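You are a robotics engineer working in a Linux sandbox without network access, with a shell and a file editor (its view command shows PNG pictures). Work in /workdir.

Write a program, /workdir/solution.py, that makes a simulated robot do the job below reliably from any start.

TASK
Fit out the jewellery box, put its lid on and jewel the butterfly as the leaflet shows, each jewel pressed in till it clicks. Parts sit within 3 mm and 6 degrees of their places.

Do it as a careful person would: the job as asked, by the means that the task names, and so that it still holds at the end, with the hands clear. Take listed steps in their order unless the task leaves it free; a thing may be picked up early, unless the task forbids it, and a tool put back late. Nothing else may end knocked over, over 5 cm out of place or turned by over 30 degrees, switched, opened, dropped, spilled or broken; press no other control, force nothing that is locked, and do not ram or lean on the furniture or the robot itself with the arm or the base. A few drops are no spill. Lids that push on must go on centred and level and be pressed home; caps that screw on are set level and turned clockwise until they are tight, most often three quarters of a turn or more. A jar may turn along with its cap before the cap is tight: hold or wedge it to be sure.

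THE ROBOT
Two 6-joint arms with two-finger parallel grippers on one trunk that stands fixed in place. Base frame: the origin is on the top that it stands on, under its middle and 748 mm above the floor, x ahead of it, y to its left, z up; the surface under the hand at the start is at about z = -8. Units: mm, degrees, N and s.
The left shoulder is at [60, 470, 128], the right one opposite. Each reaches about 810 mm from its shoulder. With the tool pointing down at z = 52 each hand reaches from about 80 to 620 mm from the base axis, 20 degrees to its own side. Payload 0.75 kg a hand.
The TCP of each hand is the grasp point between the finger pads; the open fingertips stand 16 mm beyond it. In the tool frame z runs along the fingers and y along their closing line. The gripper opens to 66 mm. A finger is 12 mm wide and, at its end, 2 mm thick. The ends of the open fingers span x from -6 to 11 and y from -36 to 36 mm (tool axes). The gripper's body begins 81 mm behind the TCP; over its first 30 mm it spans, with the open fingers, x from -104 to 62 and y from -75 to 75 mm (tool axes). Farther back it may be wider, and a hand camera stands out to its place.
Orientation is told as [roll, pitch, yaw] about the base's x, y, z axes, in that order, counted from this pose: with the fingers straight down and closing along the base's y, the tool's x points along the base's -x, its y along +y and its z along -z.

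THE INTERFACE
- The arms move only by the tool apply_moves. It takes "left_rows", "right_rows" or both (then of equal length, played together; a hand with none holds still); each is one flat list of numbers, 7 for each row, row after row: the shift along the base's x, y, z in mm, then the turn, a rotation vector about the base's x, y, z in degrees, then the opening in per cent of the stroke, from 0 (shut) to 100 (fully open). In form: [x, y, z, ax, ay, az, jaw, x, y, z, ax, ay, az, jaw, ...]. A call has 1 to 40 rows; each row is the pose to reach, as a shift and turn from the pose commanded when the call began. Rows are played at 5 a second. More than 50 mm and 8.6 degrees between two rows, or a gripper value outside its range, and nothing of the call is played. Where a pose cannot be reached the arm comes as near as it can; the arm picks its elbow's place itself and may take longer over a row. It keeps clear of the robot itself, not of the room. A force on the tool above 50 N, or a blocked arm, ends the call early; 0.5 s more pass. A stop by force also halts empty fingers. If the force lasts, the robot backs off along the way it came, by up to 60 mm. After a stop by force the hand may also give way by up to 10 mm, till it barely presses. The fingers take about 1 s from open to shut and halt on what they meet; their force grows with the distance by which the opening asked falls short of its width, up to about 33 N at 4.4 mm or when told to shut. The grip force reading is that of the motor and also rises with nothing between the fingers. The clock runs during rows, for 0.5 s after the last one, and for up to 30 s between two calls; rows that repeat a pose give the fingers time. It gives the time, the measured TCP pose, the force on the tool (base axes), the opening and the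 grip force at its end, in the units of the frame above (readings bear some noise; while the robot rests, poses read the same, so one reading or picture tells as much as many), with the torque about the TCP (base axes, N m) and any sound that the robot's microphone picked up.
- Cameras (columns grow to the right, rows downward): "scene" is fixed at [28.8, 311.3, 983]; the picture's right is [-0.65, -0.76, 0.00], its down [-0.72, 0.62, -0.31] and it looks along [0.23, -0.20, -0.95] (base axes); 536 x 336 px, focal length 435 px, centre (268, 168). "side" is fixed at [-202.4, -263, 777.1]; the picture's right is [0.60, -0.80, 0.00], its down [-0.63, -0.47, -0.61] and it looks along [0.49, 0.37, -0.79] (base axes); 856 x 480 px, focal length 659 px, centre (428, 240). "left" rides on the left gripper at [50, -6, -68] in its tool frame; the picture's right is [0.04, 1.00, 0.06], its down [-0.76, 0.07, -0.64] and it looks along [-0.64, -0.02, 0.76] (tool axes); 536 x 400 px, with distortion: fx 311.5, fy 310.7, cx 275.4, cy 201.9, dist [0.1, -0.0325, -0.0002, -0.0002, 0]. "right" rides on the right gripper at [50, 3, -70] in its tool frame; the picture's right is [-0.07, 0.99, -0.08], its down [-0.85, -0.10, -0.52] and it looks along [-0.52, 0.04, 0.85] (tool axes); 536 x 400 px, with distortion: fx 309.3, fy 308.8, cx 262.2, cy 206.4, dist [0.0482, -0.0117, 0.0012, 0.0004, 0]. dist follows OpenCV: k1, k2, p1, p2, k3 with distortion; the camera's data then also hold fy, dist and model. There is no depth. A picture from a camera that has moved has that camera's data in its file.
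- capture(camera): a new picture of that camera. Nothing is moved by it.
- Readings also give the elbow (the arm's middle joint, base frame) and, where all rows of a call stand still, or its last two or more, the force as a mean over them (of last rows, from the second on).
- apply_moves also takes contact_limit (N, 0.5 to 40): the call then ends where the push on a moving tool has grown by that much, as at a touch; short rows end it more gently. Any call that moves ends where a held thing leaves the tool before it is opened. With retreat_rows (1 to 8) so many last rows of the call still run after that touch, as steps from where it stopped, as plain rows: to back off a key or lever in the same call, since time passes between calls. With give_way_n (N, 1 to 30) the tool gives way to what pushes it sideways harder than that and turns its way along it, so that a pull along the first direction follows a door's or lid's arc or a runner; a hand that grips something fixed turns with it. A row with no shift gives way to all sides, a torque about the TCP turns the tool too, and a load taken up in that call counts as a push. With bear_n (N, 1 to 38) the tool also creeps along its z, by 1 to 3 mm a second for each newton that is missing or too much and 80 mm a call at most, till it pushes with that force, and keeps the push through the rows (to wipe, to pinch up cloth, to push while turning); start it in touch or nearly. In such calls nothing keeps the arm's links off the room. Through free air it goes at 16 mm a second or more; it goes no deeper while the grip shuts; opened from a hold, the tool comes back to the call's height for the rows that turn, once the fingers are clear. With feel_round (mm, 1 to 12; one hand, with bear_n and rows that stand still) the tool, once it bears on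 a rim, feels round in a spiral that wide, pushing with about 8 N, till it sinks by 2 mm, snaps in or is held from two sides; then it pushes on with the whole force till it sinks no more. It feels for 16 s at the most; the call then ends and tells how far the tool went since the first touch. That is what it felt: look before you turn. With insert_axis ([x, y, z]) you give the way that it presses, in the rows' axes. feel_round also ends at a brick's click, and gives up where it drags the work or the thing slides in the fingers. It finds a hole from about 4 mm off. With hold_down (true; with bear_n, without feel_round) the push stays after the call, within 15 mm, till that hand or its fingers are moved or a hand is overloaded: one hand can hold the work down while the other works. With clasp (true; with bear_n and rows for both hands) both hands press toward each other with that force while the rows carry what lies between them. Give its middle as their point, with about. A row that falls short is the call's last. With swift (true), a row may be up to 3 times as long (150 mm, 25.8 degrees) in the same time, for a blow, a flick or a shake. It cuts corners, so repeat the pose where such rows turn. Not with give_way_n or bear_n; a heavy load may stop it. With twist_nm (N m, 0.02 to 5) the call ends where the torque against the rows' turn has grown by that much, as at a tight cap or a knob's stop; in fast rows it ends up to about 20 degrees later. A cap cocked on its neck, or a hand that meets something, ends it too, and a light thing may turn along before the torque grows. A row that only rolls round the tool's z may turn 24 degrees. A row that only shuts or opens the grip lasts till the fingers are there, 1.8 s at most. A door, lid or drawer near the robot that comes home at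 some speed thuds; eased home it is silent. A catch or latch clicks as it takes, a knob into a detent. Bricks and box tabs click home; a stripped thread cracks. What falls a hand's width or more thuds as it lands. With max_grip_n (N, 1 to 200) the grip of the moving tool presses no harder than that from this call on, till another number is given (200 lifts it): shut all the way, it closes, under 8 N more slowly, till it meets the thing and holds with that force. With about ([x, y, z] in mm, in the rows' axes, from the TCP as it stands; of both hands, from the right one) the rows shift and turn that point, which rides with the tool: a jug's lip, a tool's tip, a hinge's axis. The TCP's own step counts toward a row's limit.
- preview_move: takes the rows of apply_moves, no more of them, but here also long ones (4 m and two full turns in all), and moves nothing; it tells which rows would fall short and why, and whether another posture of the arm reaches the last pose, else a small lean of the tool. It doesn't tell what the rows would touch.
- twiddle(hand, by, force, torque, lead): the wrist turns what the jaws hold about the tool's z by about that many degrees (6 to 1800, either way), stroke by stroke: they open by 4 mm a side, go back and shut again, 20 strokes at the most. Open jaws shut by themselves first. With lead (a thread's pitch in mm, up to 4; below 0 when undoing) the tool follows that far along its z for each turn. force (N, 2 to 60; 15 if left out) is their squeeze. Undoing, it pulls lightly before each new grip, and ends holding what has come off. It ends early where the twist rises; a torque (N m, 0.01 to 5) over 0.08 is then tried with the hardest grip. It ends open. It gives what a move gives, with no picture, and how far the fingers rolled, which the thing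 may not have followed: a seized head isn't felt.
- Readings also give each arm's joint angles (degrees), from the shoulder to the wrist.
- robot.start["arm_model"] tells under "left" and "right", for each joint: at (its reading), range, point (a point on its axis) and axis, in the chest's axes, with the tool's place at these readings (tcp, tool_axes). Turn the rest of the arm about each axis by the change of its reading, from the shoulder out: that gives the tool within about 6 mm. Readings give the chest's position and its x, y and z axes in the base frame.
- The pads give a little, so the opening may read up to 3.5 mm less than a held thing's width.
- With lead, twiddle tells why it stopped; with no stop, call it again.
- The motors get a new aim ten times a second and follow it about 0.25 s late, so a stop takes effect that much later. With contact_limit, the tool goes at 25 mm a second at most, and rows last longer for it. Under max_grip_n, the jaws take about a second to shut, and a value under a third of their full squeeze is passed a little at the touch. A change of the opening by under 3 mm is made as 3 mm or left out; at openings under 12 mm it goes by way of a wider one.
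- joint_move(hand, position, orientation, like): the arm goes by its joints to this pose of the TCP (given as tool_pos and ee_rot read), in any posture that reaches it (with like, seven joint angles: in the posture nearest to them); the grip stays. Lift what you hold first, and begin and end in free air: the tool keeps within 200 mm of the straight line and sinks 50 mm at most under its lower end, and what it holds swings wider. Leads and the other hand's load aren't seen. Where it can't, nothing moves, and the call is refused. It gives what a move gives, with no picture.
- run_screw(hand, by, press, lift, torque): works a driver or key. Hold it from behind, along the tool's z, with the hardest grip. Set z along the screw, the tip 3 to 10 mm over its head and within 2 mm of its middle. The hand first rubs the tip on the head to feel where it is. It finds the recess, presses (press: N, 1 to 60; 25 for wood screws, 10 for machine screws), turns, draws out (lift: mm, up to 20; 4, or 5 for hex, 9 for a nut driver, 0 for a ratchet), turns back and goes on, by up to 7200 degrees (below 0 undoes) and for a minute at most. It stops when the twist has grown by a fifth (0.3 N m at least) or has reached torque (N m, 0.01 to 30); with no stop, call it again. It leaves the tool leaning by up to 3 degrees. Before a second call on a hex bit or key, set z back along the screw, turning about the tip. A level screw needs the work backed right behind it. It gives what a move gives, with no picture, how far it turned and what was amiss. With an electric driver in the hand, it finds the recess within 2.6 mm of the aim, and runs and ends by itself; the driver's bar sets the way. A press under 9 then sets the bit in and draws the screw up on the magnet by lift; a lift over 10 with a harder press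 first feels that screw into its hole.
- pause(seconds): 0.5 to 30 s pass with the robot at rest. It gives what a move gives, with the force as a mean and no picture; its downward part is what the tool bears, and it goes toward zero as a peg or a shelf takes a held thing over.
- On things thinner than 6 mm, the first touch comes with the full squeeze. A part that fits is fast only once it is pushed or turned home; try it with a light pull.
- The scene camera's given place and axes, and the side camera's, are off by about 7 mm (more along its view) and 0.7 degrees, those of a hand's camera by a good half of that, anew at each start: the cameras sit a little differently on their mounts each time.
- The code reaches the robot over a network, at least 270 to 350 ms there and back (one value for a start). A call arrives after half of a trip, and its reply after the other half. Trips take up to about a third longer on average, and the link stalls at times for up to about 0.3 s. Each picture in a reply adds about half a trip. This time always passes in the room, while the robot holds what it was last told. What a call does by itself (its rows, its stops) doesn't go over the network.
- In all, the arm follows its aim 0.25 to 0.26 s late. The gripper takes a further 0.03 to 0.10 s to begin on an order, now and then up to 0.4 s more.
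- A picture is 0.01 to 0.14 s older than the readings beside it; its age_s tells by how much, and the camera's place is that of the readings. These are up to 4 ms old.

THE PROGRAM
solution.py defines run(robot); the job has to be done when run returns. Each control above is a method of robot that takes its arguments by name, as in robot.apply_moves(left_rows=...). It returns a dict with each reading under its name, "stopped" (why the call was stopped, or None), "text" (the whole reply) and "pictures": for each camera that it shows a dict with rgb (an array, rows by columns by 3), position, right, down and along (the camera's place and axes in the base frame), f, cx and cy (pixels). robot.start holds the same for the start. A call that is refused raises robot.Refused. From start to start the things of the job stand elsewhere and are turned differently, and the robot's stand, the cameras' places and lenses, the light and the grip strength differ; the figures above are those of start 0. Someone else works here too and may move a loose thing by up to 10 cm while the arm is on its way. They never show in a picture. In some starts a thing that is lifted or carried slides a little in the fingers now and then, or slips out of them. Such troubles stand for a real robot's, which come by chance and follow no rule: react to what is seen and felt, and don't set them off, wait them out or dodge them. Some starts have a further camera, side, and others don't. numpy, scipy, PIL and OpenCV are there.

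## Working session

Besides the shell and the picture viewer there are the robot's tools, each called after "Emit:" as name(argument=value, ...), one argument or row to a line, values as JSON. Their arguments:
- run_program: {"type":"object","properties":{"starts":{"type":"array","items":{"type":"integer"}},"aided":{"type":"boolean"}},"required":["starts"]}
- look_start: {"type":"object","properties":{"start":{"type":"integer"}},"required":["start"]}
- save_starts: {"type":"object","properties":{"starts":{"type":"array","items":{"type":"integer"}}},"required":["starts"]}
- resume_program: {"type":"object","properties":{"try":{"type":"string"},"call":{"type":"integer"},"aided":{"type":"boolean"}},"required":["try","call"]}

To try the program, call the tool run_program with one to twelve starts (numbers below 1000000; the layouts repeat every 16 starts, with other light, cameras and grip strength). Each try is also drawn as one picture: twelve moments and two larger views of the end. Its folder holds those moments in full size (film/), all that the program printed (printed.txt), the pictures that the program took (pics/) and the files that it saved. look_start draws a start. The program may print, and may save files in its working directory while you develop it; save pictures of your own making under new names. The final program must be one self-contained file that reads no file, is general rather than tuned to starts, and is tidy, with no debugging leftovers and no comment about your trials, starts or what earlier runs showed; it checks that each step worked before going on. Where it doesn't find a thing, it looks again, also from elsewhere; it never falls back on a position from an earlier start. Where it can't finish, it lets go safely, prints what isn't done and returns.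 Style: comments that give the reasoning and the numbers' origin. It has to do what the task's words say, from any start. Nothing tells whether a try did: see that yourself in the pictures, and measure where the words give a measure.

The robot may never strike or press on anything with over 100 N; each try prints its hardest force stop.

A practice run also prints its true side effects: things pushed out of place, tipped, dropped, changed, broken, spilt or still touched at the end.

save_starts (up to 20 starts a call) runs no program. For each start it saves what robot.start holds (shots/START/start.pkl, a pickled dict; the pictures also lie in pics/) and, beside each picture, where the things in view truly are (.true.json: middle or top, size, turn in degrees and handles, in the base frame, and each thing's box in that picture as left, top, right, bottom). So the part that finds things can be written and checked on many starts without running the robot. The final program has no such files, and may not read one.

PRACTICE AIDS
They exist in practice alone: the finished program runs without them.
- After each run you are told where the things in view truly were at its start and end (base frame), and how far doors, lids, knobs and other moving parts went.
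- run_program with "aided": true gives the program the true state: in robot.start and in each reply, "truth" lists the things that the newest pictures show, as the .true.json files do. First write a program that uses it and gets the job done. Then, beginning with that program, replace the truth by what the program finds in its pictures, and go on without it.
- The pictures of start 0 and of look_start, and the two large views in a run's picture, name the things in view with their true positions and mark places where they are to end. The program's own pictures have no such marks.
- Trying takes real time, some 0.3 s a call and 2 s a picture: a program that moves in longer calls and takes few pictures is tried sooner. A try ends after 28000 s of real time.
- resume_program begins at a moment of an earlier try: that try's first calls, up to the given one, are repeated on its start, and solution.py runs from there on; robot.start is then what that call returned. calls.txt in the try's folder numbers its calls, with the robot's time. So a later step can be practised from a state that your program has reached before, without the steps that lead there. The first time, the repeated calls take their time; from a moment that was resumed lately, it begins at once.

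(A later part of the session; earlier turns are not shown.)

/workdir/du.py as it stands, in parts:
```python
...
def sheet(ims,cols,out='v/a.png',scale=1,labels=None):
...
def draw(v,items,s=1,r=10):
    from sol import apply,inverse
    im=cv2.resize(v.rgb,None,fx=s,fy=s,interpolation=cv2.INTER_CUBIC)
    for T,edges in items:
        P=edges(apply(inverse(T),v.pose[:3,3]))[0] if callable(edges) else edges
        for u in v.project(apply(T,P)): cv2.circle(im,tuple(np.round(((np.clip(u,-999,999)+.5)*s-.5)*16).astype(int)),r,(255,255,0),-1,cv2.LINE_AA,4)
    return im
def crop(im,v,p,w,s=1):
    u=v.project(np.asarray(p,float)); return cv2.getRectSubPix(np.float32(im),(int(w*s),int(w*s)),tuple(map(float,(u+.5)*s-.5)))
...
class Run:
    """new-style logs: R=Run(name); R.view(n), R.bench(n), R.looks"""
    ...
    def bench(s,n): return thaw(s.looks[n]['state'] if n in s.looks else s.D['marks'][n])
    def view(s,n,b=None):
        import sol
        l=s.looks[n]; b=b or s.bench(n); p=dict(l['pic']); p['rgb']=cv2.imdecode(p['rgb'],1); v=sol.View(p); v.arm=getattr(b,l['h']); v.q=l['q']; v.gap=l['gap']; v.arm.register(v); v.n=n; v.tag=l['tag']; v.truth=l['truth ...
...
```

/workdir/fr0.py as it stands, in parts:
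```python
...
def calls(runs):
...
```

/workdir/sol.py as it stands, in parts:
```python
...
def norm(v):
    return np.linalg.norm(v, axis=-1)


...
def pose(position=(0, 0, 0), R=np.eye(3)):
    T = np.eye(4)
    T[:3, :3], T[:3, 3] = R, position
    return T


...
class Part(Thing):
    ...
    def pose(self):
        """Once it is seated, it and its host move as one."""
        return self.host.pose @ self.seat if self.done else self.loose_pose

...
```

```bash
cd /workdir && cat src/20_arm.py; cat t63.py t64.py
```

```text
# ---------------------------------------------------------------------------------------------
# The arms.
# ---------------------------------------------------------------------------------------------

class Trouble(Exception):
    """A step went wrong. Whoever catches this looks again and starts the step afresh."""


FINGERS_DOWN = np.diag([-1.0, 1.0, -1.0])
STROKE = 66.0
JOINTS = [0, 1, 3, 4, 5, 6]              # the third of the seven joint readings is a dummy
ELBOW_BEND = 11.23                       # the upper arm leans forward by this at zero (from arm_model)
# From stepping each joint to and fro: its stiffness in N m per degree, and how far friction holds it off its
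# command when it bears no load. The arm sags as if this weight (N) hung on its fingertips.
STIFFNESS = np.array([1.5, 3.2, 3.8, 1.5, 1.5, 0.2])
PLAY = np.array([0.15, 0.1, 0.15, 0.15, 0.27, 0.15])
WEIGHT = 7.0
NEAREST = 170.0                          # any nearer to its own shoulder, the hand would meet the arm's base
TIP = np.array([2.0, 0.0, 16.0])         # between the very ends of the fingers (tool frame)
# The gripper's rails, the bracket on one side of them and the camera on the other.
HAND_POINTS = np.vstack([grid(range(-35, 36, 14), range(-75, 76, 15), (-70,)),
                         grid((-104, -80, -56), (-30, 0, 30), (-81, -140)), grid((40, 55, 70), (-20, 0, 20), (-55,))])


class Arm:
    """One arm: its kinematics, its errors, and moves that make up for its friction."""

    def __init__(self, robot, name):
        self.robot, self.name = robot, name
        model = robot.start["arm_model"][name]
        points = np.array(model["point"])
        self.side = np.sign(model["axis"][0][2])                 # the left arm is the mirror image
        self.shoulder = points[1] + robot.start["chest position"]
        self.upper, self.fore = norm(points[3] - points[1]), norm(points[5] - points[3])
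        self.hand = norm(model["tcp"] - points[5])
        self.limits = (np.array(model["range"])[JOINTS] + (2, -2)).T
        self.errors = np.zeros(18)       # zero errors of the joints, twist of the shoulder, twist of the hand
        self.learnt = np.zeros((2, 6))   # further lag of each joint going up and going down
        self.gains = np.ones(3)          # of its camera's red, green and blue
        self.opening = STROKE
        self.load = self.grasp = self.hold = None    # the part in the fingers, and its pose in the tool's frame
        self.hold_seen = self.clicked = False
        self.read(robot.start)
        self.aim, self.aim_known = self.command(self.q, 0), False
        self.mount = inverse(self.chain(self.q)[0]) @ View(robot.start["pictures"][name]).pose

    def chain(self, q):
        """The tool's pose as the motors tell it, with a point on each joint's axis and that axis."""
        waist = rot_z(self.side * q[0])
        elbow = self.shoulder + (waist @ rot_y(q[1] + ELBOW_BEND))[:, 2] * self.upper
        fore = waist @ rot_y(q[1] + q[2]) @ rot_z(self.side * q[3])
        wrist = elbow + fore[:, 2] * self.fore
        tool = fore @ rot_y(q[4]) @ rot_z(self.side * q[5])
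        axes = [self.side * Z, waist[:, 1], waist[:, 1], self.side * fore[:, 2], fore[:, 1], self.side * tool[:, 2]]
        return pose(wrist + tool[:, 2] * self.hand, tool), [self.shoulder] * 2 + [elbow] + [wrist] * 3, axes

    def unchain(self, T, least_bend=0.0):
        """The joints for such a pose, elbow up and wrist bent down. Out of reach, it comes as near as it can."""
        wrist = T[:3, 3] - T[:3, 2] * self.hand - self.shoulder
        cosine = np.clip((wrist @ wrist - self.upper ** 2 - self.fore ** 2) / (2 * self.upper * self.fore), -1, 1)
        bend = max(np.arccos(cosine), np.radians(least_bend))
        lean = np.arctan2(norm(wrist[:2]), wrist[2]) - np.arctan2(self.fore * np.sin(bend),
                                                                 self.upper + self.fore * cosine)
        M = (rot_z(heading(wrist)) @ rot_y(np.degrees(lean + bend))).T @ T[:3, :3]
        return np.array([self.side * heading(wrist), np.degrees(lean) - ELBOW_BEND, np.degrees(bend) + ELBOW_BEND,
                         self.side * heading(M[:, 2]), angle_between(M[:, 2], Z),
                         self.side * heading((-M[2, 0], M[2, 1]))])

    def tool(self, q=None, errors=None):
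        """Where the fingers truly are at these joint readings."""
        errors = self.errors if errors is None else errors
        T = shifted(self.chain((self.q if q is None else q) + errors[:6])[0], -self.shoulder)
        return shifted(twist_pose(errors[6:12]) @ T @ twist_pose(errors[12:]), self.shoulder)

    def joints_for(self, T, near=None):
        """The readings at which the fingers truly have this pose; if asked, near to others and within the limits."""
        zeros, base, hand = self.errors.reshape(3, 6)
        T = inverse(twist_pose(base)) @ shifted(T, -self.shoulder) @ inverse(twist_pose(hand))
        q = self.unchain(shifted(T, self.shoulder), least_bend=12) - zeros
        return q if near is None else (near + wrap(q - near)).clip(*self.limits)

    def reaches(self, T):
        return norm((self.tool(self.joints_for(T).clip(*self.limits)) - T)[:3, 3]) < 1.5

    def margin(self, T):
        """By how many degrees this pose is clear of the joints' limits; below zero it is out of reach."""
        q = self.joints_for(T)
        clear = np.minimum(q - self.limits[0], self.limits[1] - q)
        own_base = (norm((T[:3, 3] - self.shoulder)[:2]) - NEAREST) / 3
        # The last joint needs some range to spare for corrections. A nearly straight elbow or wrist makes small
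        # moves of the tool into large ones of the joints.
        return min(clear.min(), clear[5] - 6, q[2] - ELBOW_BEND - 22, q[4] - 20, own_base)

    def read(self, reply):
        turn = Rotation.from_euler("xyz", reply[self.name + "_ee_rot"], degrees=True).as_matrix()
        self.q = self.unchain(pose(reply[self.name + "_tool_pos"], turn @ FINGERS_DOWN))
        self.gap = reply[self.name + "_finger_gap"]
        self.push = reply[self.name + "_wrist_force"][2]
        self.reply = reply

    def lowest(self, T):
        """The height of the lowest point of the hand, and of what it holds, at this pose."""
        held = [apply(self.hold, self.load.hull)] if self.load else []
        return apply(T, np.vstack([TIP, HAND_POINTS] + held))[:, 2].min()

    def rehome(self, T):
        """Go to a pose in free air by an absolute command, so that the commanded pose is known."""
        self.aim = self.command(self.joints_for(T, self.q), 0).clip(*self.limits)
        T = self.chain(self.aim)[0]
        turn = Rotation.from_matrix(T[:3, :3] @ FINGERS_DOWN).as_euler("xyz", degrees=True)
        self.read(self.robot.joint_move(hand=self.name, position=T[:3, 3].tolist(), orientation=turn.tolist(),
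                                        like=np.insert(self.aim, 2, 0).tolist()))
        self.aim_known = True

    def play(self, aims, **options):
        """Command these joint angles one after the other, a row each (more where a step is too long)."""
        steps, ahead = [self.aim], list(np.clip(aims, *self.limits))[::-1]
        while ahead:
            twist = pose_twist(inverse(self.chain(steps[-1])[0]) @ self.chain(ahead[-1])[0])
            if norm(twist[:3]) > 48 or norm(twist[3:]) > 8.3:
                ahead.append((steps[-1] + ahead[-1]) / 2)
            else:
                steps.append(ahead.pop())
        for first in range(1, len(steps), 40):
            start, rows = self.chain(self.aim)[0], []
            for aim in steps[first:first + 40]:
                T = self.chain(aim)[0]
                rows += [*(T - start)[:3, 3], *rot_vector(T[:3, :3] @ start[:3, :3].T), 100 * self.opening / STROKE]
            reply = self.robot.apply_moves(**{self.name + "_rows": [float(v) for v in rows]}, **options)
            self.read(reply)
            self.aim = aim
            for sound in re.findall("snap|click|pop", "".join(re.findall("heard.*", reply["text"]))):
                self.clicked = sound != "pop"
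            if reply["stopped"] or "out of reach" in reply["text"]:
                self.aim, self.aim_known = self.q, False
                raise Trouble(f"the {self.name} arm fell short: {reply['stopped'] or 'out of reach'}")

    def command(self, q, way):
        """What to command for the joints to come to these angles, each going its way (+1, -1, or 0 if unknown)."""
        sag = self.yielding(-WEIGHT * Z, q)
        return q - sag + way * (PLAY + 0.6 * np.abs(sag)) - np.abs(way) * np.where(way > 0, *self.learnt)

    def follow(self, path, learn=True):
        """Lead the joints along a path. In free air, what each then falls short by is made up for next time."""
        anchor, way, aims = self.q, np.zeros(6), [self.aim]
        for q in path:
            going = (np.abs(q - anchor) > 0.1) | ((q - anchor) * way > 0)
            way, anchor = np.where(going, np.sign(q - anchor), way), np.where(going, q, anchor)
            aims.append(np.where(going, self.command(q, way), aims[-1]))
        self.play(aims[1:] + aims[-1:])
        if learn:
            self.learnt += 0.35 * np.clip(self.q - path[-1], -0.4, 0.4) * [way > 0, way < 0]
            self.learnt = self.learnt.clip(-0.6, 0.6)

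    def swing(self, up, over, T):
        """A long move by way of two high poses, slowing at the end. Shoulder and elbow flatten the others' arc."""
        def reaches(q):
            tool, points, _ = self.chain(q)
            return ([tool[:3, 3], points[-1]] - self.shoulder) @ rot_z(self.side * q[0]) @ X

        path, goal = [self.q], self.joints_for(T).clip(*self.limits)
        for last in (self.joints_for(up, self.q), self.joints_for(over, goal), goal):
            first = path[-1]
            start, end = self.tool(first), self.tool(last)
            count = round(max(norm((end - start)[:3, 3]) / 38, norm(last - first) / 9) + 0.45)
            for share in np.arange(1, count) / count:
                q, straight = blend(first, last, share), blend(start, end, share)[:3, 3] - self.shoulder
                # Neither fingers nor wrist come nearer to the arm's base than they are at the ends.
                wanted = np.minimum(reaches(first), reaches(last)).clip((norm(straight[:2]), 0))
                for _ in range(2):
                    shift = rot_z(self.side * q[0]) @ X * (wanted - reaches(q)).max()
                    shift[2] = blend(self.lowest(start), self.lowest(end), share) - self.lowest(self.tool(q))
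                    _, shoulder, elbow, *_ = self.unchain(shifted(self.chain(q)[0], shift), least_bend=12) - q
                    q = q + (0, shoulder, elbow, 0, -(shoulder + elbow) * np.cos(np.radians(q[3])), 0)
                path.append(q.clip(*self.limits))
            path += [last] * (count > 0)
        if len(path) > 1:
            self.follow(path[1:-1] + [blend(*path[-2:], 0.75), path[-1]])

    def glide(self, *poses, step=12.0, learn=True):
        """Straight moves of up to so many mm a row. They end slowly, since the joints overshoot a quick stop."""
        path, left = [], 0.0
        for start, end in list(zip((self.tool(), *poses), poses))[::-1]:
            twist = pose_twist(inverse(start) @ end)
            length = rest = max(norm(twist[:3]), 2 * norm(twist[3:]), 0.1)
            while rest > 0:
                path.append(self.joints_for(start @ twist_pose(twist * rest / length), self.q))
                stride = min(step, 1.4 + 0.3 * left)
                rest, left = rest - stride, left + stride
        self.follow(path[::-1], learn)

    def settle(self, T, within=0.7):
        """Get onto a pose. Tiny steps only make the joints stick and slip, so each try is a new, steady run-up."""
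        goal = self.joints_for(T, self.q)
        for _ in range(6):
            miss = apply(T, TIP) - apply(self.tool(), TIP)
            twisted = abs(pose_twist(inverse(self.tool()) @ T)[5]) > 0.7 * within
            if norm(miss * (1, 1, 0.4)) < within and not twisted:
                return
            aside = abs(np.cross(unit(T[:3, 3] - self.shoulder), miss)[2]) > 0.6 * within
            run_up = self.joints_for(shifted(T, Z * 7), goal) - goal + np.array([0.8, 0, 0, -1.4, 0, 0]) * aside
            run_up[5] += 1.4 * (aside or twisted)
            self.follow([goal + run_up * share for share in (0.6, 1, 1, 0.8, 0.6, 0.4, 0.2, 0)])

    def over(self, T):
        """How high the tool is over a pose."""
        return self.tool()[2, 3] - T[2, 3]

    def lower(self, T, least=-4.0):
        """Go down toward a pose, 3 mm at a time, till the tool trails as if something bore it with 4 N."""
        height, give = self.over(T), self.over(self.tool(self.q + self.yielding(-4 * Z, self.q)))
        while least < self.over(T) < height + give:
            height = min(height, self.over(T)) - 3
            self.glide(shifted(T, Z * height), step=2, learn=False)

    def bear(self, force):
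        """Push straight down with about this force (N), by leading each joint by as much as it gives under it."""
        aim = self.command(self.q, 0) + self.yielding(-Z * force, self.q)
        self.play([(self.aim + aim) / 2, aim, aim])

    def jaws(self, opening, **options):
        self.opening = min(opening, STROKE)
        self.play([self.aim] * 2, **options)

    def yielding(self, force, q):
        """How far the joints give way to a force on the fingertips."""
        T, points, axes = self.chain(q + self.errors[:6])
        return np.cross(axes, apply(T, TIP) - points) @ force / 1000 / STIFFNESS

    def look(self):
        view = View(self.robot.capture(camera=self.name)["pictures"][self.name])
        view.arm, view.q, view.gap = self, self.q, self.gap
        view.rgb *= self.gains
        self.register(view)
        if self.load:
            self.load.pose = self.tool() @ self.hold
        return view

    def register(self, view):
        """Give a picture of this hand its true pose, and blank the fingers out."""
        view.pose = self.tool(view.q) @ self.mount
        view.free[:] = 1
        # Behind the outline a finger swells into its carriage, which fills the picture's corner.
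        outline = np.vstack([(24, 90, -38), (22, 40, -38), FINGER, (-32, 8, -64), (-32, 150, -64)]) + Y * view.gap / 2
        for points in (outline, outline * MIRROR_Y):
            chain = line_edges(points, spacing=1.0, closed=True)[0]
            pixels = view.pixels(apply(inverse(self.mount), chain)).round().astype(np.int32)
            cv2.fillPoly(view.free, [pixels], 0)
            cv2.polylines(view.free, [pixels], True, 0, 5)

    def balance(self, views):
        """Take out the colour cast that the fingers show, or teal might pass for blue. Some of it is the table's."""
        colour = np.vstack([view.rgb[cv2.dilate(view.free, np.ones((15, 15))) == 0] for view in views]).mean(0, float)
        self.gains *= (FINGER_COLOUR * colour[1] / colour) ** 0.75

    def fit_mount(self, views):
        """Find the camera's true place on the hand from the fingers' outline; it errs most along its view."""
        targets = [(view, lambda eye, gap=view.gap: finger_edges(gap),
                    lambda twist: inverse(self.mount @ twist_pose(twist))) for view in views]
        for view in views:
            view.free[:] = 1
        spread = np.diag([3, 3, 6, 0.3, 0.3, 0.3]) ** 2
        best = max((fit_edges(targets, spread, (32, 16, 8, 4, 2), np.r_[start, 0, 0, 0])
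                    for start in grid((-3, 3), (0,), (-10, 0, 10))), key=lambda fit: fit.found)
        if best.share < 0.6:
            raise Trouble(f"the {self.name} camera does not see its fingers")
        self.mount = self.mount @ twist_pose(best.values)
        for view in views:
            self.register(view)
from du import *; from sol import *; import sys
np.set_printoptions(precision=2)
S=pickle.load(open('insp.pkl','rb')); F={**pickle.load(open('fits0.pkl','rb')),**pickle.load(open('fits1.pkl','rb'))}
def score(raw,colour,mode):
    rgb,signs=raw; rgb=np.float32(rgb)
    if not len(signs): return 0
    t={h:tint(rgb,h) for h in HUES}; most=np.max(list(t.values()),0)
    if mode==0: s=(t[colour]>=most.clip(0.22)).any(0)
    elif mode==1: s=((t[colour]>0.22)*t[colour]/most.clip(0.22)).max(0)
    else: s=(t[colour]/most.clip(0.22)).max(0)**mode
    return np.where(signs==ANY,most[1]<0.35,s).sum()/(len(signs)+1)
for mode in (0,1,2,4):
    C=Counter(); out=[]
    for i,fits in sorted(F.items()):
        s=S[i]; t=s['t']
        G=[(f[0],f[1],f[2],score(f[5],JEWELS[f[0]][1],mode),f[6]) for f in fits if f[2]>0.4]
        if not G: C['true missed' if t else 'false rejected']+=1; continue
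        W=lambda g:g[2]*g[3]**.5*(1 if g[4] else 1.25)
        g=max(G,key=W); ok=g[2]>=0.68 and g[3]>=0.65
        low=apply(g[1],Jewel([g[0]],g[1]).hull)[:,2].min()-s['table']; sup=min(abs(low-h) for h in (0,5,11,58.5))<5 or s['hosted']
        ok=ok and (sup or W(g)>0.8)
        least=W(g)-np.interp(tilt(g[1]),(50,100,120),(0,0.06,1)); kinds={h[0] for h in G if W(h)>=least and JEWELS[h[0]][0]==JEWELS[g[0]][0]}
        if t and norm((t['centre']-s['pose'][:3,3])[:2])>13: k='far'
        elif t: k='true missed' if not ok else 'wrong kind' if t['name'] not in kinds else 'wrong tilt' if abs(t['tilt']-tilt(g[1]))>15 else 'good'
        else: k='false accepted' if ok else 'false rejected'
        C[k]+=1
        if k not in ('good','false rejected','far'): out.append('   %s %s:%d %s t%d sh %.2f col %.2f w %.2f low %.0f x %d | %s'%(k,s['r'],s['n'],g[0],tilt(g[1]),g[2],g[3],W(g),low,g[1][0,3],t and (t['name'],t['tilt'])))
        elif k=='good' and t['tilt']<50 and (g[3]<0.8 or W(g)-max([W(h) for h in G if h[0]!=g[0]]+[0])<0.1): out.append('   close %s:%d %s t%d col %.2f w %.2f next %s'%(s['r'],s['n'],g[0],t['tilt'],g[3],W(g),max([(round(W(h),2),h[0],h[4]) for h in G if h[0]!=g[0]])))
    print(mode,dict(C))
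    if mode in (0,2): print('\n'.join(out))
exec(open('t63.py').read().split('for mode in (0,1,2,4)')[0])
import collections
O=pickle.load(open('hues.pkl','rb')); B=collections.defaultdict(list)
for o in O:
    if 'calibrate' in o['tag'] and 'circle' in o['tag']: B[o['r'],o['arm']].append(o['fmean'])
B={k:np.mean(v,0)/np.mean(v,0)[1] for k,v in B.items()}; M=np.mean(list(B.values()),0); print(M,np.std(list(B.values()),0))
for p in (0,0.5,0.75,1):
    out=[]
    for i,fits in sorted(F.items()):
        s=S[i]; t=s['t']; k=(s['r'],s['views'][0].arm)
        if not t or k not in B or t['name'] not in ('small teal jewel','small blue jewel') or t['tilt']>100 or norm((t['centre']-s['pose'][:3,3])[:2])>13: continue
        w={kind:max(f[2]*score((f[5][0]*(M/B[k])**p,f[5][1]),JEWELS[kind][1],1)**.5*(1 if f[6] else 1.25) for f in fits if f[0]==kind and abs(f[6]-t['tilt'])<30) for kind in ('small teal jewel','small blue jewel')}
        m=2*w[t['name']]-sum(w.values()); out.append((round(float(m),2),s['r'][9:],t['name'][6],t['tilt']))
    print(p,len(out),sorted(o for o in out if o[3]<50)[:8]); print('     ',sorted(o for o in out if o[3]>=50)[:5])
```

```bash
cd /workdir && export OMP_NUM_THREADS=1 && cat > t71.py <<'E'
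from du import *; from sol import *
R=Run('025_start74')
for n in range(569,582):
    l=R.calls.get(n)
    if not l: continue
    if l['kind']=='look': print(n,'look'); continue
    r=l['r']; a=l['args']
    print(n,l['kind'],l['tag'][:5],r['left_tool_pos'],r['left_ee_rot'],r['left_joint angles'], len(a.get('left_rows',[]))//7, np.round(a.get('left_rows',[0])[-7:]))
    if n in (572,576): print(r['text'][:500])
E
python3 t71.py; cat t48.py t49.py
```

```text
569 look
570 apply_moves ['swing', 'travel', 'look_at', 'close_views', 'inspect'] [-7.8, 130.1, 167.4] [27.8, -6.3, -118.2] [116.8, -6.4, 0.0, 113.7, -29.9, 68.6, 10.3] 17 [-159. -130.   48.   -3.  -31.  -78.  100.]
571 look
572 apply_moves ['swing', 'travel', 'look_at', 'close_views', 'inspect'] [3.7, 107.6, 169.3] [22.6, -2.4, -115.1] [110.8, -0.9, 0.0, 105.4, -23.4, 72.8, 2.5] 14 [131. -53.   2.  20.  50.  -6. 100.]
time_s: 1429.1
left_tool_pos: [3.7, 107.6, 169.3]
left_ee_rot: [22.6, -2.4, -115.1]
left_wrist_force: [3.7, 9.9, -4.3]
left_ft_torque: [-0.27, 0.0, -0.15]
left_finger_gap: 66.0
left_grasp_force: 0.1
left_joint angles: [110.8, -0.9, 0.0, 105.4, -23.4, 72.8, 2.5]
left_elbow: [40.1, 419.0, 429.0]
left hand out of reach, approached as far as the arm can: row 2 (row 2: the arm would meet the robot's body; short by 7.0 mm and 3.0 degrees)
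right_tool_pos: [303.8, -539.9, 229.6]
right_ee_rot: [0.0, -1.4
573 apply_moves ['glide', 'travel', 'recover', 'work', 'run'] [3.6, 107.6, 169.3] [22.5, -2.3, -115.1] [110.8, -0.8, 0.0, 105.3, -23.4, 72.8, 2.5] 2 [  0.   0.   0.   0.   0.   0. 100.]
574 joint_move ['rehome', 'travel', 'recover', 'work', 'run'] [3.7, 107.7, 169.3] [22.5, -2.3, -115.2] [110.7, -0.8, 0.0, 105.3, -23.4, 72.9, 2.5] 0 [0]
575 apply_moves ['glide', 'travel', 'recover', 'work', 'run'] [4.8, 107.0, 170.1] [22.9, -2.3, -115.3] [110.7, -0.8, 0.0, 105.3, -23.8, 72.8, 2.5] 2 [  1.  -0.   0.  -0.  -0.   0. 100.]
576 apply_moves ['swing', 'travel', 'look_at', 'locate', 'work'] [6.8, 106.8, 170.5] [23.0, -2.0, -115.4] [110.5, -0.8, 0.0, 105.2, -23.8, 73.0, 1.9] 13 [196.  77. 125.  41.   2. -15. 100.]
time_s: 1433.8
left_tool_pos: [6.8, 106.8, 170.5]
left_ee_rot: [23.0, -2.0, -115.4]
left_wrist_force: [2.3, 7.0, -5.6]
left_ft_torque: [-0.28, 0.07, -0.11]
left_finger_gap: 66.0
left_grasp_force: 0.0
left_joint angles: [110.5, -0.8, 0.0, 105.2, -23.8, 73.0, 1.9]
left_elbow: [41.0, 418.0, 429.0]
left hand out of reach, approached as far as the arm can: row 1 (row 1: the arm would meet the robot's body; short by 22.0 mm and 4.0 degrees)
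right_tool_pos: [303.8, -539.9, 229.6]
right_ee_rot: [0.0, -1
577 apply_moves ['glide', 'travel', 'recover', 'work', 'run'] [6.8, 106.8, 170.5] [23.0, -2.0, -115.4] [110.5, -0.8, 0.0, 105.2, -23.8, 73.0, 1.9] 2 [  0.   0.   0.   0.   0.   0. 100.]
578 joint_move ['rehome', 'travel', 'recover', 'work', 'run'] [6.8, 106.8, 170.5] [23.0, -2.0, -115.4] [110.5, -0.8, 0.0, 105.2, -23.8, 73.0, 1.9] 0 [0]
579 apply_moves ['glide', 'travel', 'recover', 'work', 'run'] [6.8, 106.8, 170.5] [23.0, -2.0, -115.4] [110.5, -0.8, 0.0, 105.2, -23.8, 73.0, 1.9] 2 [  0.   0.   0.   0.   0.   0. 100.]
580 apply_moves ['swing', 'travel', 'look_at', 'locate', 'work'] [7.1, 106.7, 170.5] [23.0, -1.9, -115.5] [110.4, -0.8, 0.0, 105.2, -23.8, 73.0, 1.8] 13 [193.  78. 124.  41.   2. -14. 100.]
581 apply_moves ['glide', 'travel', 'recover', 'work', 'run'] [7.1, 106.7, 170.5] [23.0, -1.9, -115.5] [110.4, -0.8, 0.0, 105.2, -23.8, 73.0, 1.8] 2 [  0.   0.   0.   0.   0.   0. 100.]
# collect jewel inspections: views, start pose, truth
from du import *; from sol import *; import sys,glob,os
out=[]
for d in sorted(glob.glob('runs/02[0-9]_*')):
    r=os.path.basename(d)
    try:
        R=Run(r); notes=[l for l in open(d+'/notes.txt') if ' inspect ' in l and ("'small" in l or "'large" in l)]
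        ns=sorted(R.looks)
        for l in notes:
            n=int(l.split()[0]); n0=ns[ns.index(n)-1]; b=R.bench(n)
            views=[R.view(k,b) for k in (n0,n)]
            P=[p for p in b.jewels if p.lost and not p.done]
            p=min(P,key=lambda p:sum(norm(v.project(p.pose[:3,3])-(268,132)) for v in views))
            T=[t for t in R.looks[n]['truth']+R.looks[n0]['truth'] if t['name'].endswith('jewel')]
            t=min(T,key=lambda t:norm(t['centre']-p.pose[:3,3]),default=None)
            if t and norm(t['centre']-p.pose[:3,3])>22: t=None
            hosted=' off ' in l
            for v in views: v.rgb=np.uint8(v.rgb); v.arm=v.arm.name; v.truth=None
            if t and t['tilt']<5 and (n%5 or (hosted and n%2)) and 'FAILED' not in l: continue
            out.append(dict(r=r,n=n,views=views,pose=p.pose,kinds=p.kinds,t=t,hosted=hosted,note=l,table=b.table,board=b.board.pose))
    except Exception as e: print(r,repr(e)[:80])
print(len(out),sum(o['t'] is None for o in out),np.histogram([o['t']['tilt'] for o in out if o['t']],[0,5,60,80,110,150,181])[0]); pickle.dump(out,open('insp.pkl','wb'))
# all hypotheses' fits for each jewel inspection
from du import *; from sol import *; import sys,time
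def raw(views, edges, T, colour):
    out=[]
    for view in views:
        seen = inverse(view.pose) @ T
        points, directions, signs = edges(inverse(seen)[:3, 3])
        pixels, normals = view.trace(seen, points, directions)
        inside = pixels + np.multiply.outer((1.2, 2.6), normals) * view.focal[0] / seen[2, 3]
        ok=view.shows(pixels); out.append((sample(view.rgb, inside)[:,ok].astype(np.uint8),signs[ok]))
    return np.concatenate([o[0] for o in out],1),np.concatenate([o[1] for o in out]).astype(np.int8)
S=pickle.load(open('insp.pkl','rb')); k=int(sys.argv[1]); out={}
for i,s in enumerate(S):
    if i%2!=k: continue
    views=[copy.copy(v) for v in s['views']]
    for v in views: v.rgb=np.float32(v.rgb)
    places = grid(*[np.arange(-10.5, 11, 1.5)] * 2, (-6, -3, 0, 3)) + s['pose'][:3, 3]; fits=[]
    if s['t'] and s['t']['tilt']<5 and i%6>1 and 'start87' not in s['r'] and 'start74' not in s['r']: continue
    for kind in JEWELS:
        radius, colour = JEWELS[kind]; edges = partial(jewel_edges, radius, colour)
        for slant, loose in ((0, 0), (74 - 3.3 * radius, 3), (68, 5), (93, 2), (132, 6), (180, 0)):
            turns = [rot_z(yaw) @ rot_y(slant) for yaw in range(0, 360, 20 if loose else 360)]
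            for T in match(views, edges, turns, places, 0.8)[:2]:
                fit = fit_pose(views, edges, T, (3, 3, 2, 3 * loose + 0.01, loose + 0.01, 0.01), FINE)
                fits.append((kind,fit.pose,fit.share,fit.found,true_colours(views, edges, fit.pose, colour),raw(views, edges, fit.pose, colour),slant))
    out[i]=fits
pickle.dump(out,open('fits%d.pkl'%k,'wb'))
```

```bash
cd /workdir && grep -h "TROUBLE" runs/02[1-5]_*/notes.txt | cut -d' ' -f4- | cut -c1-70 | sort | uniq -c | sort -rn; grep -l "out of reach" runs/02[1-5]_*/notes.txt; grep -n "=====" runs/025_start127/notes.txt | tail -3; awk '/===== 7/,0' runs/025_start127/notes.txt | cut -c1-200 | head -70
```

```text
     21 the jewel is no longer where it was
     14 no hand can get at the jewel
     10 the left arm fell short: out of reach
      9 the short divider has shifted in the fingers
      9 the lid does not go in
      7 the lid is no longer where it was
      7 the fingers met something on their way to the jewel
      6 the small pink jewel is nowhere to be seen
      6 the lid is nowhere to be seen
      5 the ring pad has shifted in the fingers
      3 the ring pad does not go in
      2 the long divider has shifted in the fingers
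      2 the left arm fell short: stopped in row 6 (left hand): the held thing 
      1 the ring pad is no longer where it was
      1 the ring pad has swivelled in the fingers
      1 the lid has swivelled in the fingers
      1 the left arm fell short: stopped in row 9 (left hand): the force on th
      1 the left arm fell short: stopped in row 8 (left hand): the force on th
      1 the left arm fell short: stopped in row 7 (left hand): the force on th
      1 the left arm fell short: stopped in row 6 (left hand): the force on th
      1 the left arm fell short: stopped in row 2 (left hand): the force on th
      1 the left arm fell short: stopped in row 10 (left hand): the force on t
      1 the jewel does not go in
      1 the fingers missed the jewel
runs/025_start74/notes.txt
116:415 1013s ===== 5 small pink jewel
134:458 1113s ===== 6 small pink jewel
160:526 1267s ===== 7 small teal jewel
526 1267s ===== 7 small teal jewel
530 1277s inspect left True ['large tea'] [254.6 -50.2   8.8] y-0 t0 TRUE large tea [259 -49   9] y-104 t0 
534 1286s inspect left True ['large tea'] [252.2 -91.8   8.9] y0 t0 TRUE large tea [257 -91   9] y-28 t0 
538 1296s inspect left True ['small tea'] [210.1 -89.9   8.7] y-0 t0 TRUE small tea [215 -89   8] y123 t0 
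538 1296s plan left lean 5 at [-0.1  0.  -1.7] cost 13.92 open 28.00 direct 2.2s
543 1323s track jewel 3 True 0.91/40 [ 1.   1.2 -0.6 -0.   0.   0.1]
545 1326s track jewel 1 True 0.85/39 [-0.2 -0.1  0.1 -0.   0.   0. ]
547 1332s lower from [-0.3  0.4  0.3] to [-0.3  0.4  0.3] push 4.70
549 1333s check_hold gap 16.20 0.62/26 [-0.1 -0.1 -0.   0.   0.  -0. ] UNSEEN slid [ 0.8  0.  -0.3] [0.  0.1 0. ] TRUE small tea [215 -89   8] y123 t1
552 1341s check_hold gap 16.20 0.69/31 [-1.7 -0.2 -0.1  0.   0.  -0. ]  slid [-0.9 -0.2 -0.4] [ 0.   0.1 -0. ] TRUE small tea [315 190 116] y154 t1
552 1341s track lid 3 True 1.00/62 [-0.2  0.6  0.1  0.   0.   0. ]
554 1344s check_hold gap 16.20 0.81/30 [-0.1  0.   3.9  0.   0.2  0. ]  slid [-1.  -0.1  3.5] [ 0.   0.3 -0. ] TRUE small tea [316 192  74] y154 t1
554 1344s track lid 1 True 1.00/49 [-0.3 -0.2 -0.1 -0.   0.  -0. ]
565 1366s heard: snap
565 1366s lower from [ 0.2 -0.1  9.4] to [-1.2  0.3 -6. ] push 16.90
568 1371s check_hold gap 16.20 0.68/25 [-0.1  0.   0.5 -0.   0.1 -0. ] UNSEEN slid [-1.  -0.1  3.5] [ 0.   0.3 -0. ] TRUE small tea [314 191 116] y154 t1
568 1371s track lid 3 FAILED 0.23/15 [-0.6  1.  -0.4 -0.  -0.  -0.9]
568 1371s TROUBLE the lid is no longer where it was
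582 1404s TROUBLE the lid is nowhere to be seen
585 1413s check_hold gap 16.50 0.63/22 [ 0.  -0.   2.7 -0.  -0.1 -0. ] UNSEEN slid [-1.  -0.1  3.5] [ 0.   0.3 -0. ] TRUE small tea [180 107  39] y48 t14
587 1418s STOPPED stopped in row 2 (left hand): the force on the tool passed its limit at 52 N (the readings are from after the stop); the commanded pose is now the measured one ['glide', 'lower', 'se
587 1418s TROUBLE the left arm fell short: stopped in row 2 (left hand): the force on the tool passed its limit at 52 N (the readings are from after the stop); the commanded pose is now the measured o
592 1428s check_hold gap 16.50 0.68/23 [ 0.  -0.2  3.2  0.   0.   0. ] UNSEEN slid [-1.  -0.1  3.5] [ 0.   0.3 -0. ] TRUE small tea [186 109  43] y48 t16
593 1431s STOPPED stopped in row 10 (left hand): the force on the tool passed its limit at 51 N (the readings are from after the stop); the commanded pose is now the measured one ['glide', 'set_down',
593 1431s TROUBLE the left arm fell short: stopped in row 10 (left hand): the force on the tool passed its limit at 51 N (the readings are from after the stop); the commanded pose is now the measured 
598 1441s check_hold gap 16.50 0.63/24 [ 0.   0.2  1.2 -0.  -0.  -0. ] UNSEEN slid [-1.  -0.1  3.5] [ 0.   0.3 -0. ] TRUE small tea [182 108  39] y46 t14
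599 1444s STOPPED stopped in row 7 (left hand): the force on the tool passed its limit at 54 N (the readings are from after the stop); the commanded pose is now the measured one ['glide', 'set_down', 
599 1444s TROUBLE the left arm fell short: stopped in row 7 (left hand): the force on the tool passed its limit at 54 N (the readings are from after the stop); the commanded pose is now the measured o
604 1454s check_hold gap 16.20 0.65/22 [ 0.1 -0.2  3.6 -0.  -0.1  0. ] UNSEEN slid [-1.  -0.1  3.5] [ 0.   0.3 -0. ] TRUE small tea [183 111  40] y46 t14
605 1457s heard: pop
605 1457s STOPPED stopped in row 9 (left hand): the force on the tool passed its limit at 53 N (the readings are from after the stop); the commanded pose is now the measured one ['glide', 'set_down', 
605 1457s TROUBLE the left arm fell short: stopped in row 9 (left hand): the force on the tool passed its limit at 53 N (the readings are from after the stop); the commanded pose is now the measured o
610 1467s check_hold gap 16.20 0.71/25 [ 0.1 -0.3  3.4 -0.   0.1  0. ]  slid [-0.9 -0.5  6.9] [ 0.   0.4 -0. ] TRUE small tea [182 114  29] y45 t13
613 1473s lower from [ 0.2 -0.2  9.8] to [0.1 1.  9.8] push 24.90
627 1502s track lid 4 FAILED 0.22/133 [ 1.8 -2.   0.3 -0.   0.  -0.8]
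633 1514s track lid 4 FAILED 0.20/113 [-1.8  1.1 -0.2  0.  -0.   2.4]
639 1524s track lid 4 FAILED 0.20/112 [-2.2 -0.3 -1.   0.  -0.   1.2]
645 1538s track lid 4 FAILED 0.21/125 [ 1.3 -0.5  0.3  0.   0.  -0.1]
651 1552s track lid 4 FAILED 0.21/125 [ 0.6  1.5  0.5  0.  -0.   0. ]
651 1552s TROUBLE the lid is nowhere to be seen
658 1563s track lid 4 FAILED 0.21/127 [ 1.2  0.5  0.6 -0.   0.   0. ]
664 1577s track lid 4 FAILED 0.20/113 [-3.8 -0.8 -2.3 -0.  -0.   2.4]
670 1587s track lid 4 FAILED 0.20/111 [-2.2  0.8 -1.   0.  -0.   0.2]
676 1599s track lid 4 FAILED 0.19/105 [-2.7  0.  -0.4  0.  -0.  -0.4]
682 1611s track lid 4 FAILED 0.22/132 [ 0.6  1.1 -0.8  0.   0.  -0.5]
688 1624s track lid 4 FAILED 0.20/111 [ 0.6 -0.8  0.8 -0.  -0.   0.1]
694 1640s track lid 4 FAILED 0.17/92 [ 1.9  0.3  0.4 -0.   0.   0.5]
694 1640s TROUBLE the lid is nowhere to be seen
701 1651s track lid 4 FAILED 0.23/127 [ 1.7  0.6 -0.4 -0.   0.   1.4]
707 1662s track lid 4 FAILED 0.20/109 [ 0.1 -1.1 -0.1 -0.  -0.  -0.1]
713 1673s track lid 4 FAILED 0.21/118 [ 1.7  0.2 -0.4 -0.  -0.   1.6]
719 1685s track lid 4 FAILED 0.22/136 [ 1.4  1.4 -0.6 -0.  -0.   2.5]
725 1697s track lid 4 FAILED 0.20/121 [ 1.5  0.6  0.2 -0.   0.   0.5]
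731 1710s track lid 4 FAILED 0.22/122 [ 1.1  0.2  1.6 -0.   0.   1.5]
737 1726s track lid 4 FAILED 0.18/98 [ 1.7 -0.4 -1.2 -0.  -0.   0.1]
737 1726s TROUBLE the lid is nowhere to be seen
744 1741s track lid 4 FAILED 0.21/117 [-1.2 -1.2 -0.9 -0.   0.   2.3]
750 1752s track lid 4 FAILED 0.19/109 [-1.7  0.5 -0.8  0.  -0.   0.9]
756 1764s track lid 4 FAILED 0.18/102 [-1.1  1.2 -0.7  0.  -0.   0.3]
762 1776s track lid 4 FAILED 0.19/111 [-0.8 -0.8 -0.6  0.   0.   2.5]
768 1790s track lid 4 FAILED 0.22/123 [-1.7 -0.6 -1.2  0.  -0.   2.1]
774 1803s track lid 4 FAILED 0.20/115 [-0.2  1.9 -1.6 -0.  -0.  -0.1]
780 1817s track lid 4 FAILED 0.19/111 [-1.1 -0.8 -1.  -0.  -0.   2.5]
780 1817s TROUBLE the lid is nowhere to be seen
787 1829s track lid 4 FAILED 0.19/112 [-0.7 -1.2 -1.8  0.   0.   1.3]
793 1841s track lid 4 FAILED 0.21/123 [-1.5 -1.  -1.8  0.  -0.   2.2]
799 1852s track lid 4 FAILED 0.18/102 [ 0.3 -0.  -0.4 -0.   0.  -0. ]
805 1865s track lid 4 FAILED 0.22/126 [-0.5 -1.  -0.1  0.  -0.   2.5]
811 1878s track lid 4 FAILED 0.22/126 [-1.5 -0.9 -1.2 -0.   0.   2.4]
817 1892s track lid 4 FAILED 0.19/107 [-1.1  1.7 -0.8  0.  -0.   0.3]
```

```bash
cd /workdir && export OMP_NUM_THREADS=1 && cat > t72.py <<'E'
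from du import *; from sol import *; import sys
ims=[];L=[];RR={}
for a in sys.argv[1:]:
    r,n=a.split(':'); n=int(n); R=RR.get(r) or RR.setdefault(r,Run(r)); b=R.bench(n); v=R.view(n,b)
    p=v.arm.load
    w=40*v.focal[0]/norm(p.pose[:3,3]-v.pose[:3,3]); s=4
    for it in ([],[(p.pose,p.edges)]):
        ims.append(cv2.resize(crop(draw(v,it,s,20),v,p.pose[:3,3],w,s),(300,300))); L.append(a[-8:])
sheet(ims,4,labels=L)
E
python3 t72.py 025_start127:549 025_start127:552 025_start127:554 025_start127:568; cat src/40_shapes.py | sed -n '/def jewel_edges/,/^def [a-z]*_edges(g/p' | head -60
```

```text
def jewel_edges(radius, colour, eye):
    stone, foot = radius - 1.1, 0.96 * radius
    crown = Outline(np.vstack([ring(stone, 32, BEZEL), ring(0.8 * stone, 16, BEZEL + 0.32 * radius),
                               ring(0.42 * stone, 8, BEZEL + 0.44 * radius)]), eye)
    bezel = Outline(np.vstack([ring(radius, 32, BEZEL), ring(foot, 32, -BEZEL)]), eye)
    peg = Outline(np.vstack([ring(PEG_RADIUS, 16, -BEZEL), ring(PEG_RADIUS, 16, 1.4 - PEG_END),
                             ring(PEG_RADIUS - 1, 8, 0.4 - PEG_END)]), eye)
    top, middle, bottom = crown.edges(colour, 1.2), bezel.edges(ANY, 2.2), peg.edges(ANY, 1.8)
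    if eye[2] > BEZEL:
        # Close to the bright rim, the bezel's own faint outline would be taken for it.
        by_rim = Outline(ring(radius + 1.5, 16, BEZEL), eye).covers(middle)
        return join(top, select(middle, ~by_rim), select(bottom, ~bezel.covers(bottom)))
    girdle = circle_edges(Z * BEZEL, radius, 48, colour)
    back = line_edges(ring(foot, 32, -BEZEL)[::-1], ANY, 1.4, closed=True)
    near = girdle[0][:, :2] @ eye[:2] > 0
    return join(select(top, ~bezel.covers(top)), select(girdle, crown.covers(girdle) & near),
                select(middle, np.abs(middle[0][:, 2]) < BEZEL - 0.1), select(back, ~peg.covers(back)), bottom)
```

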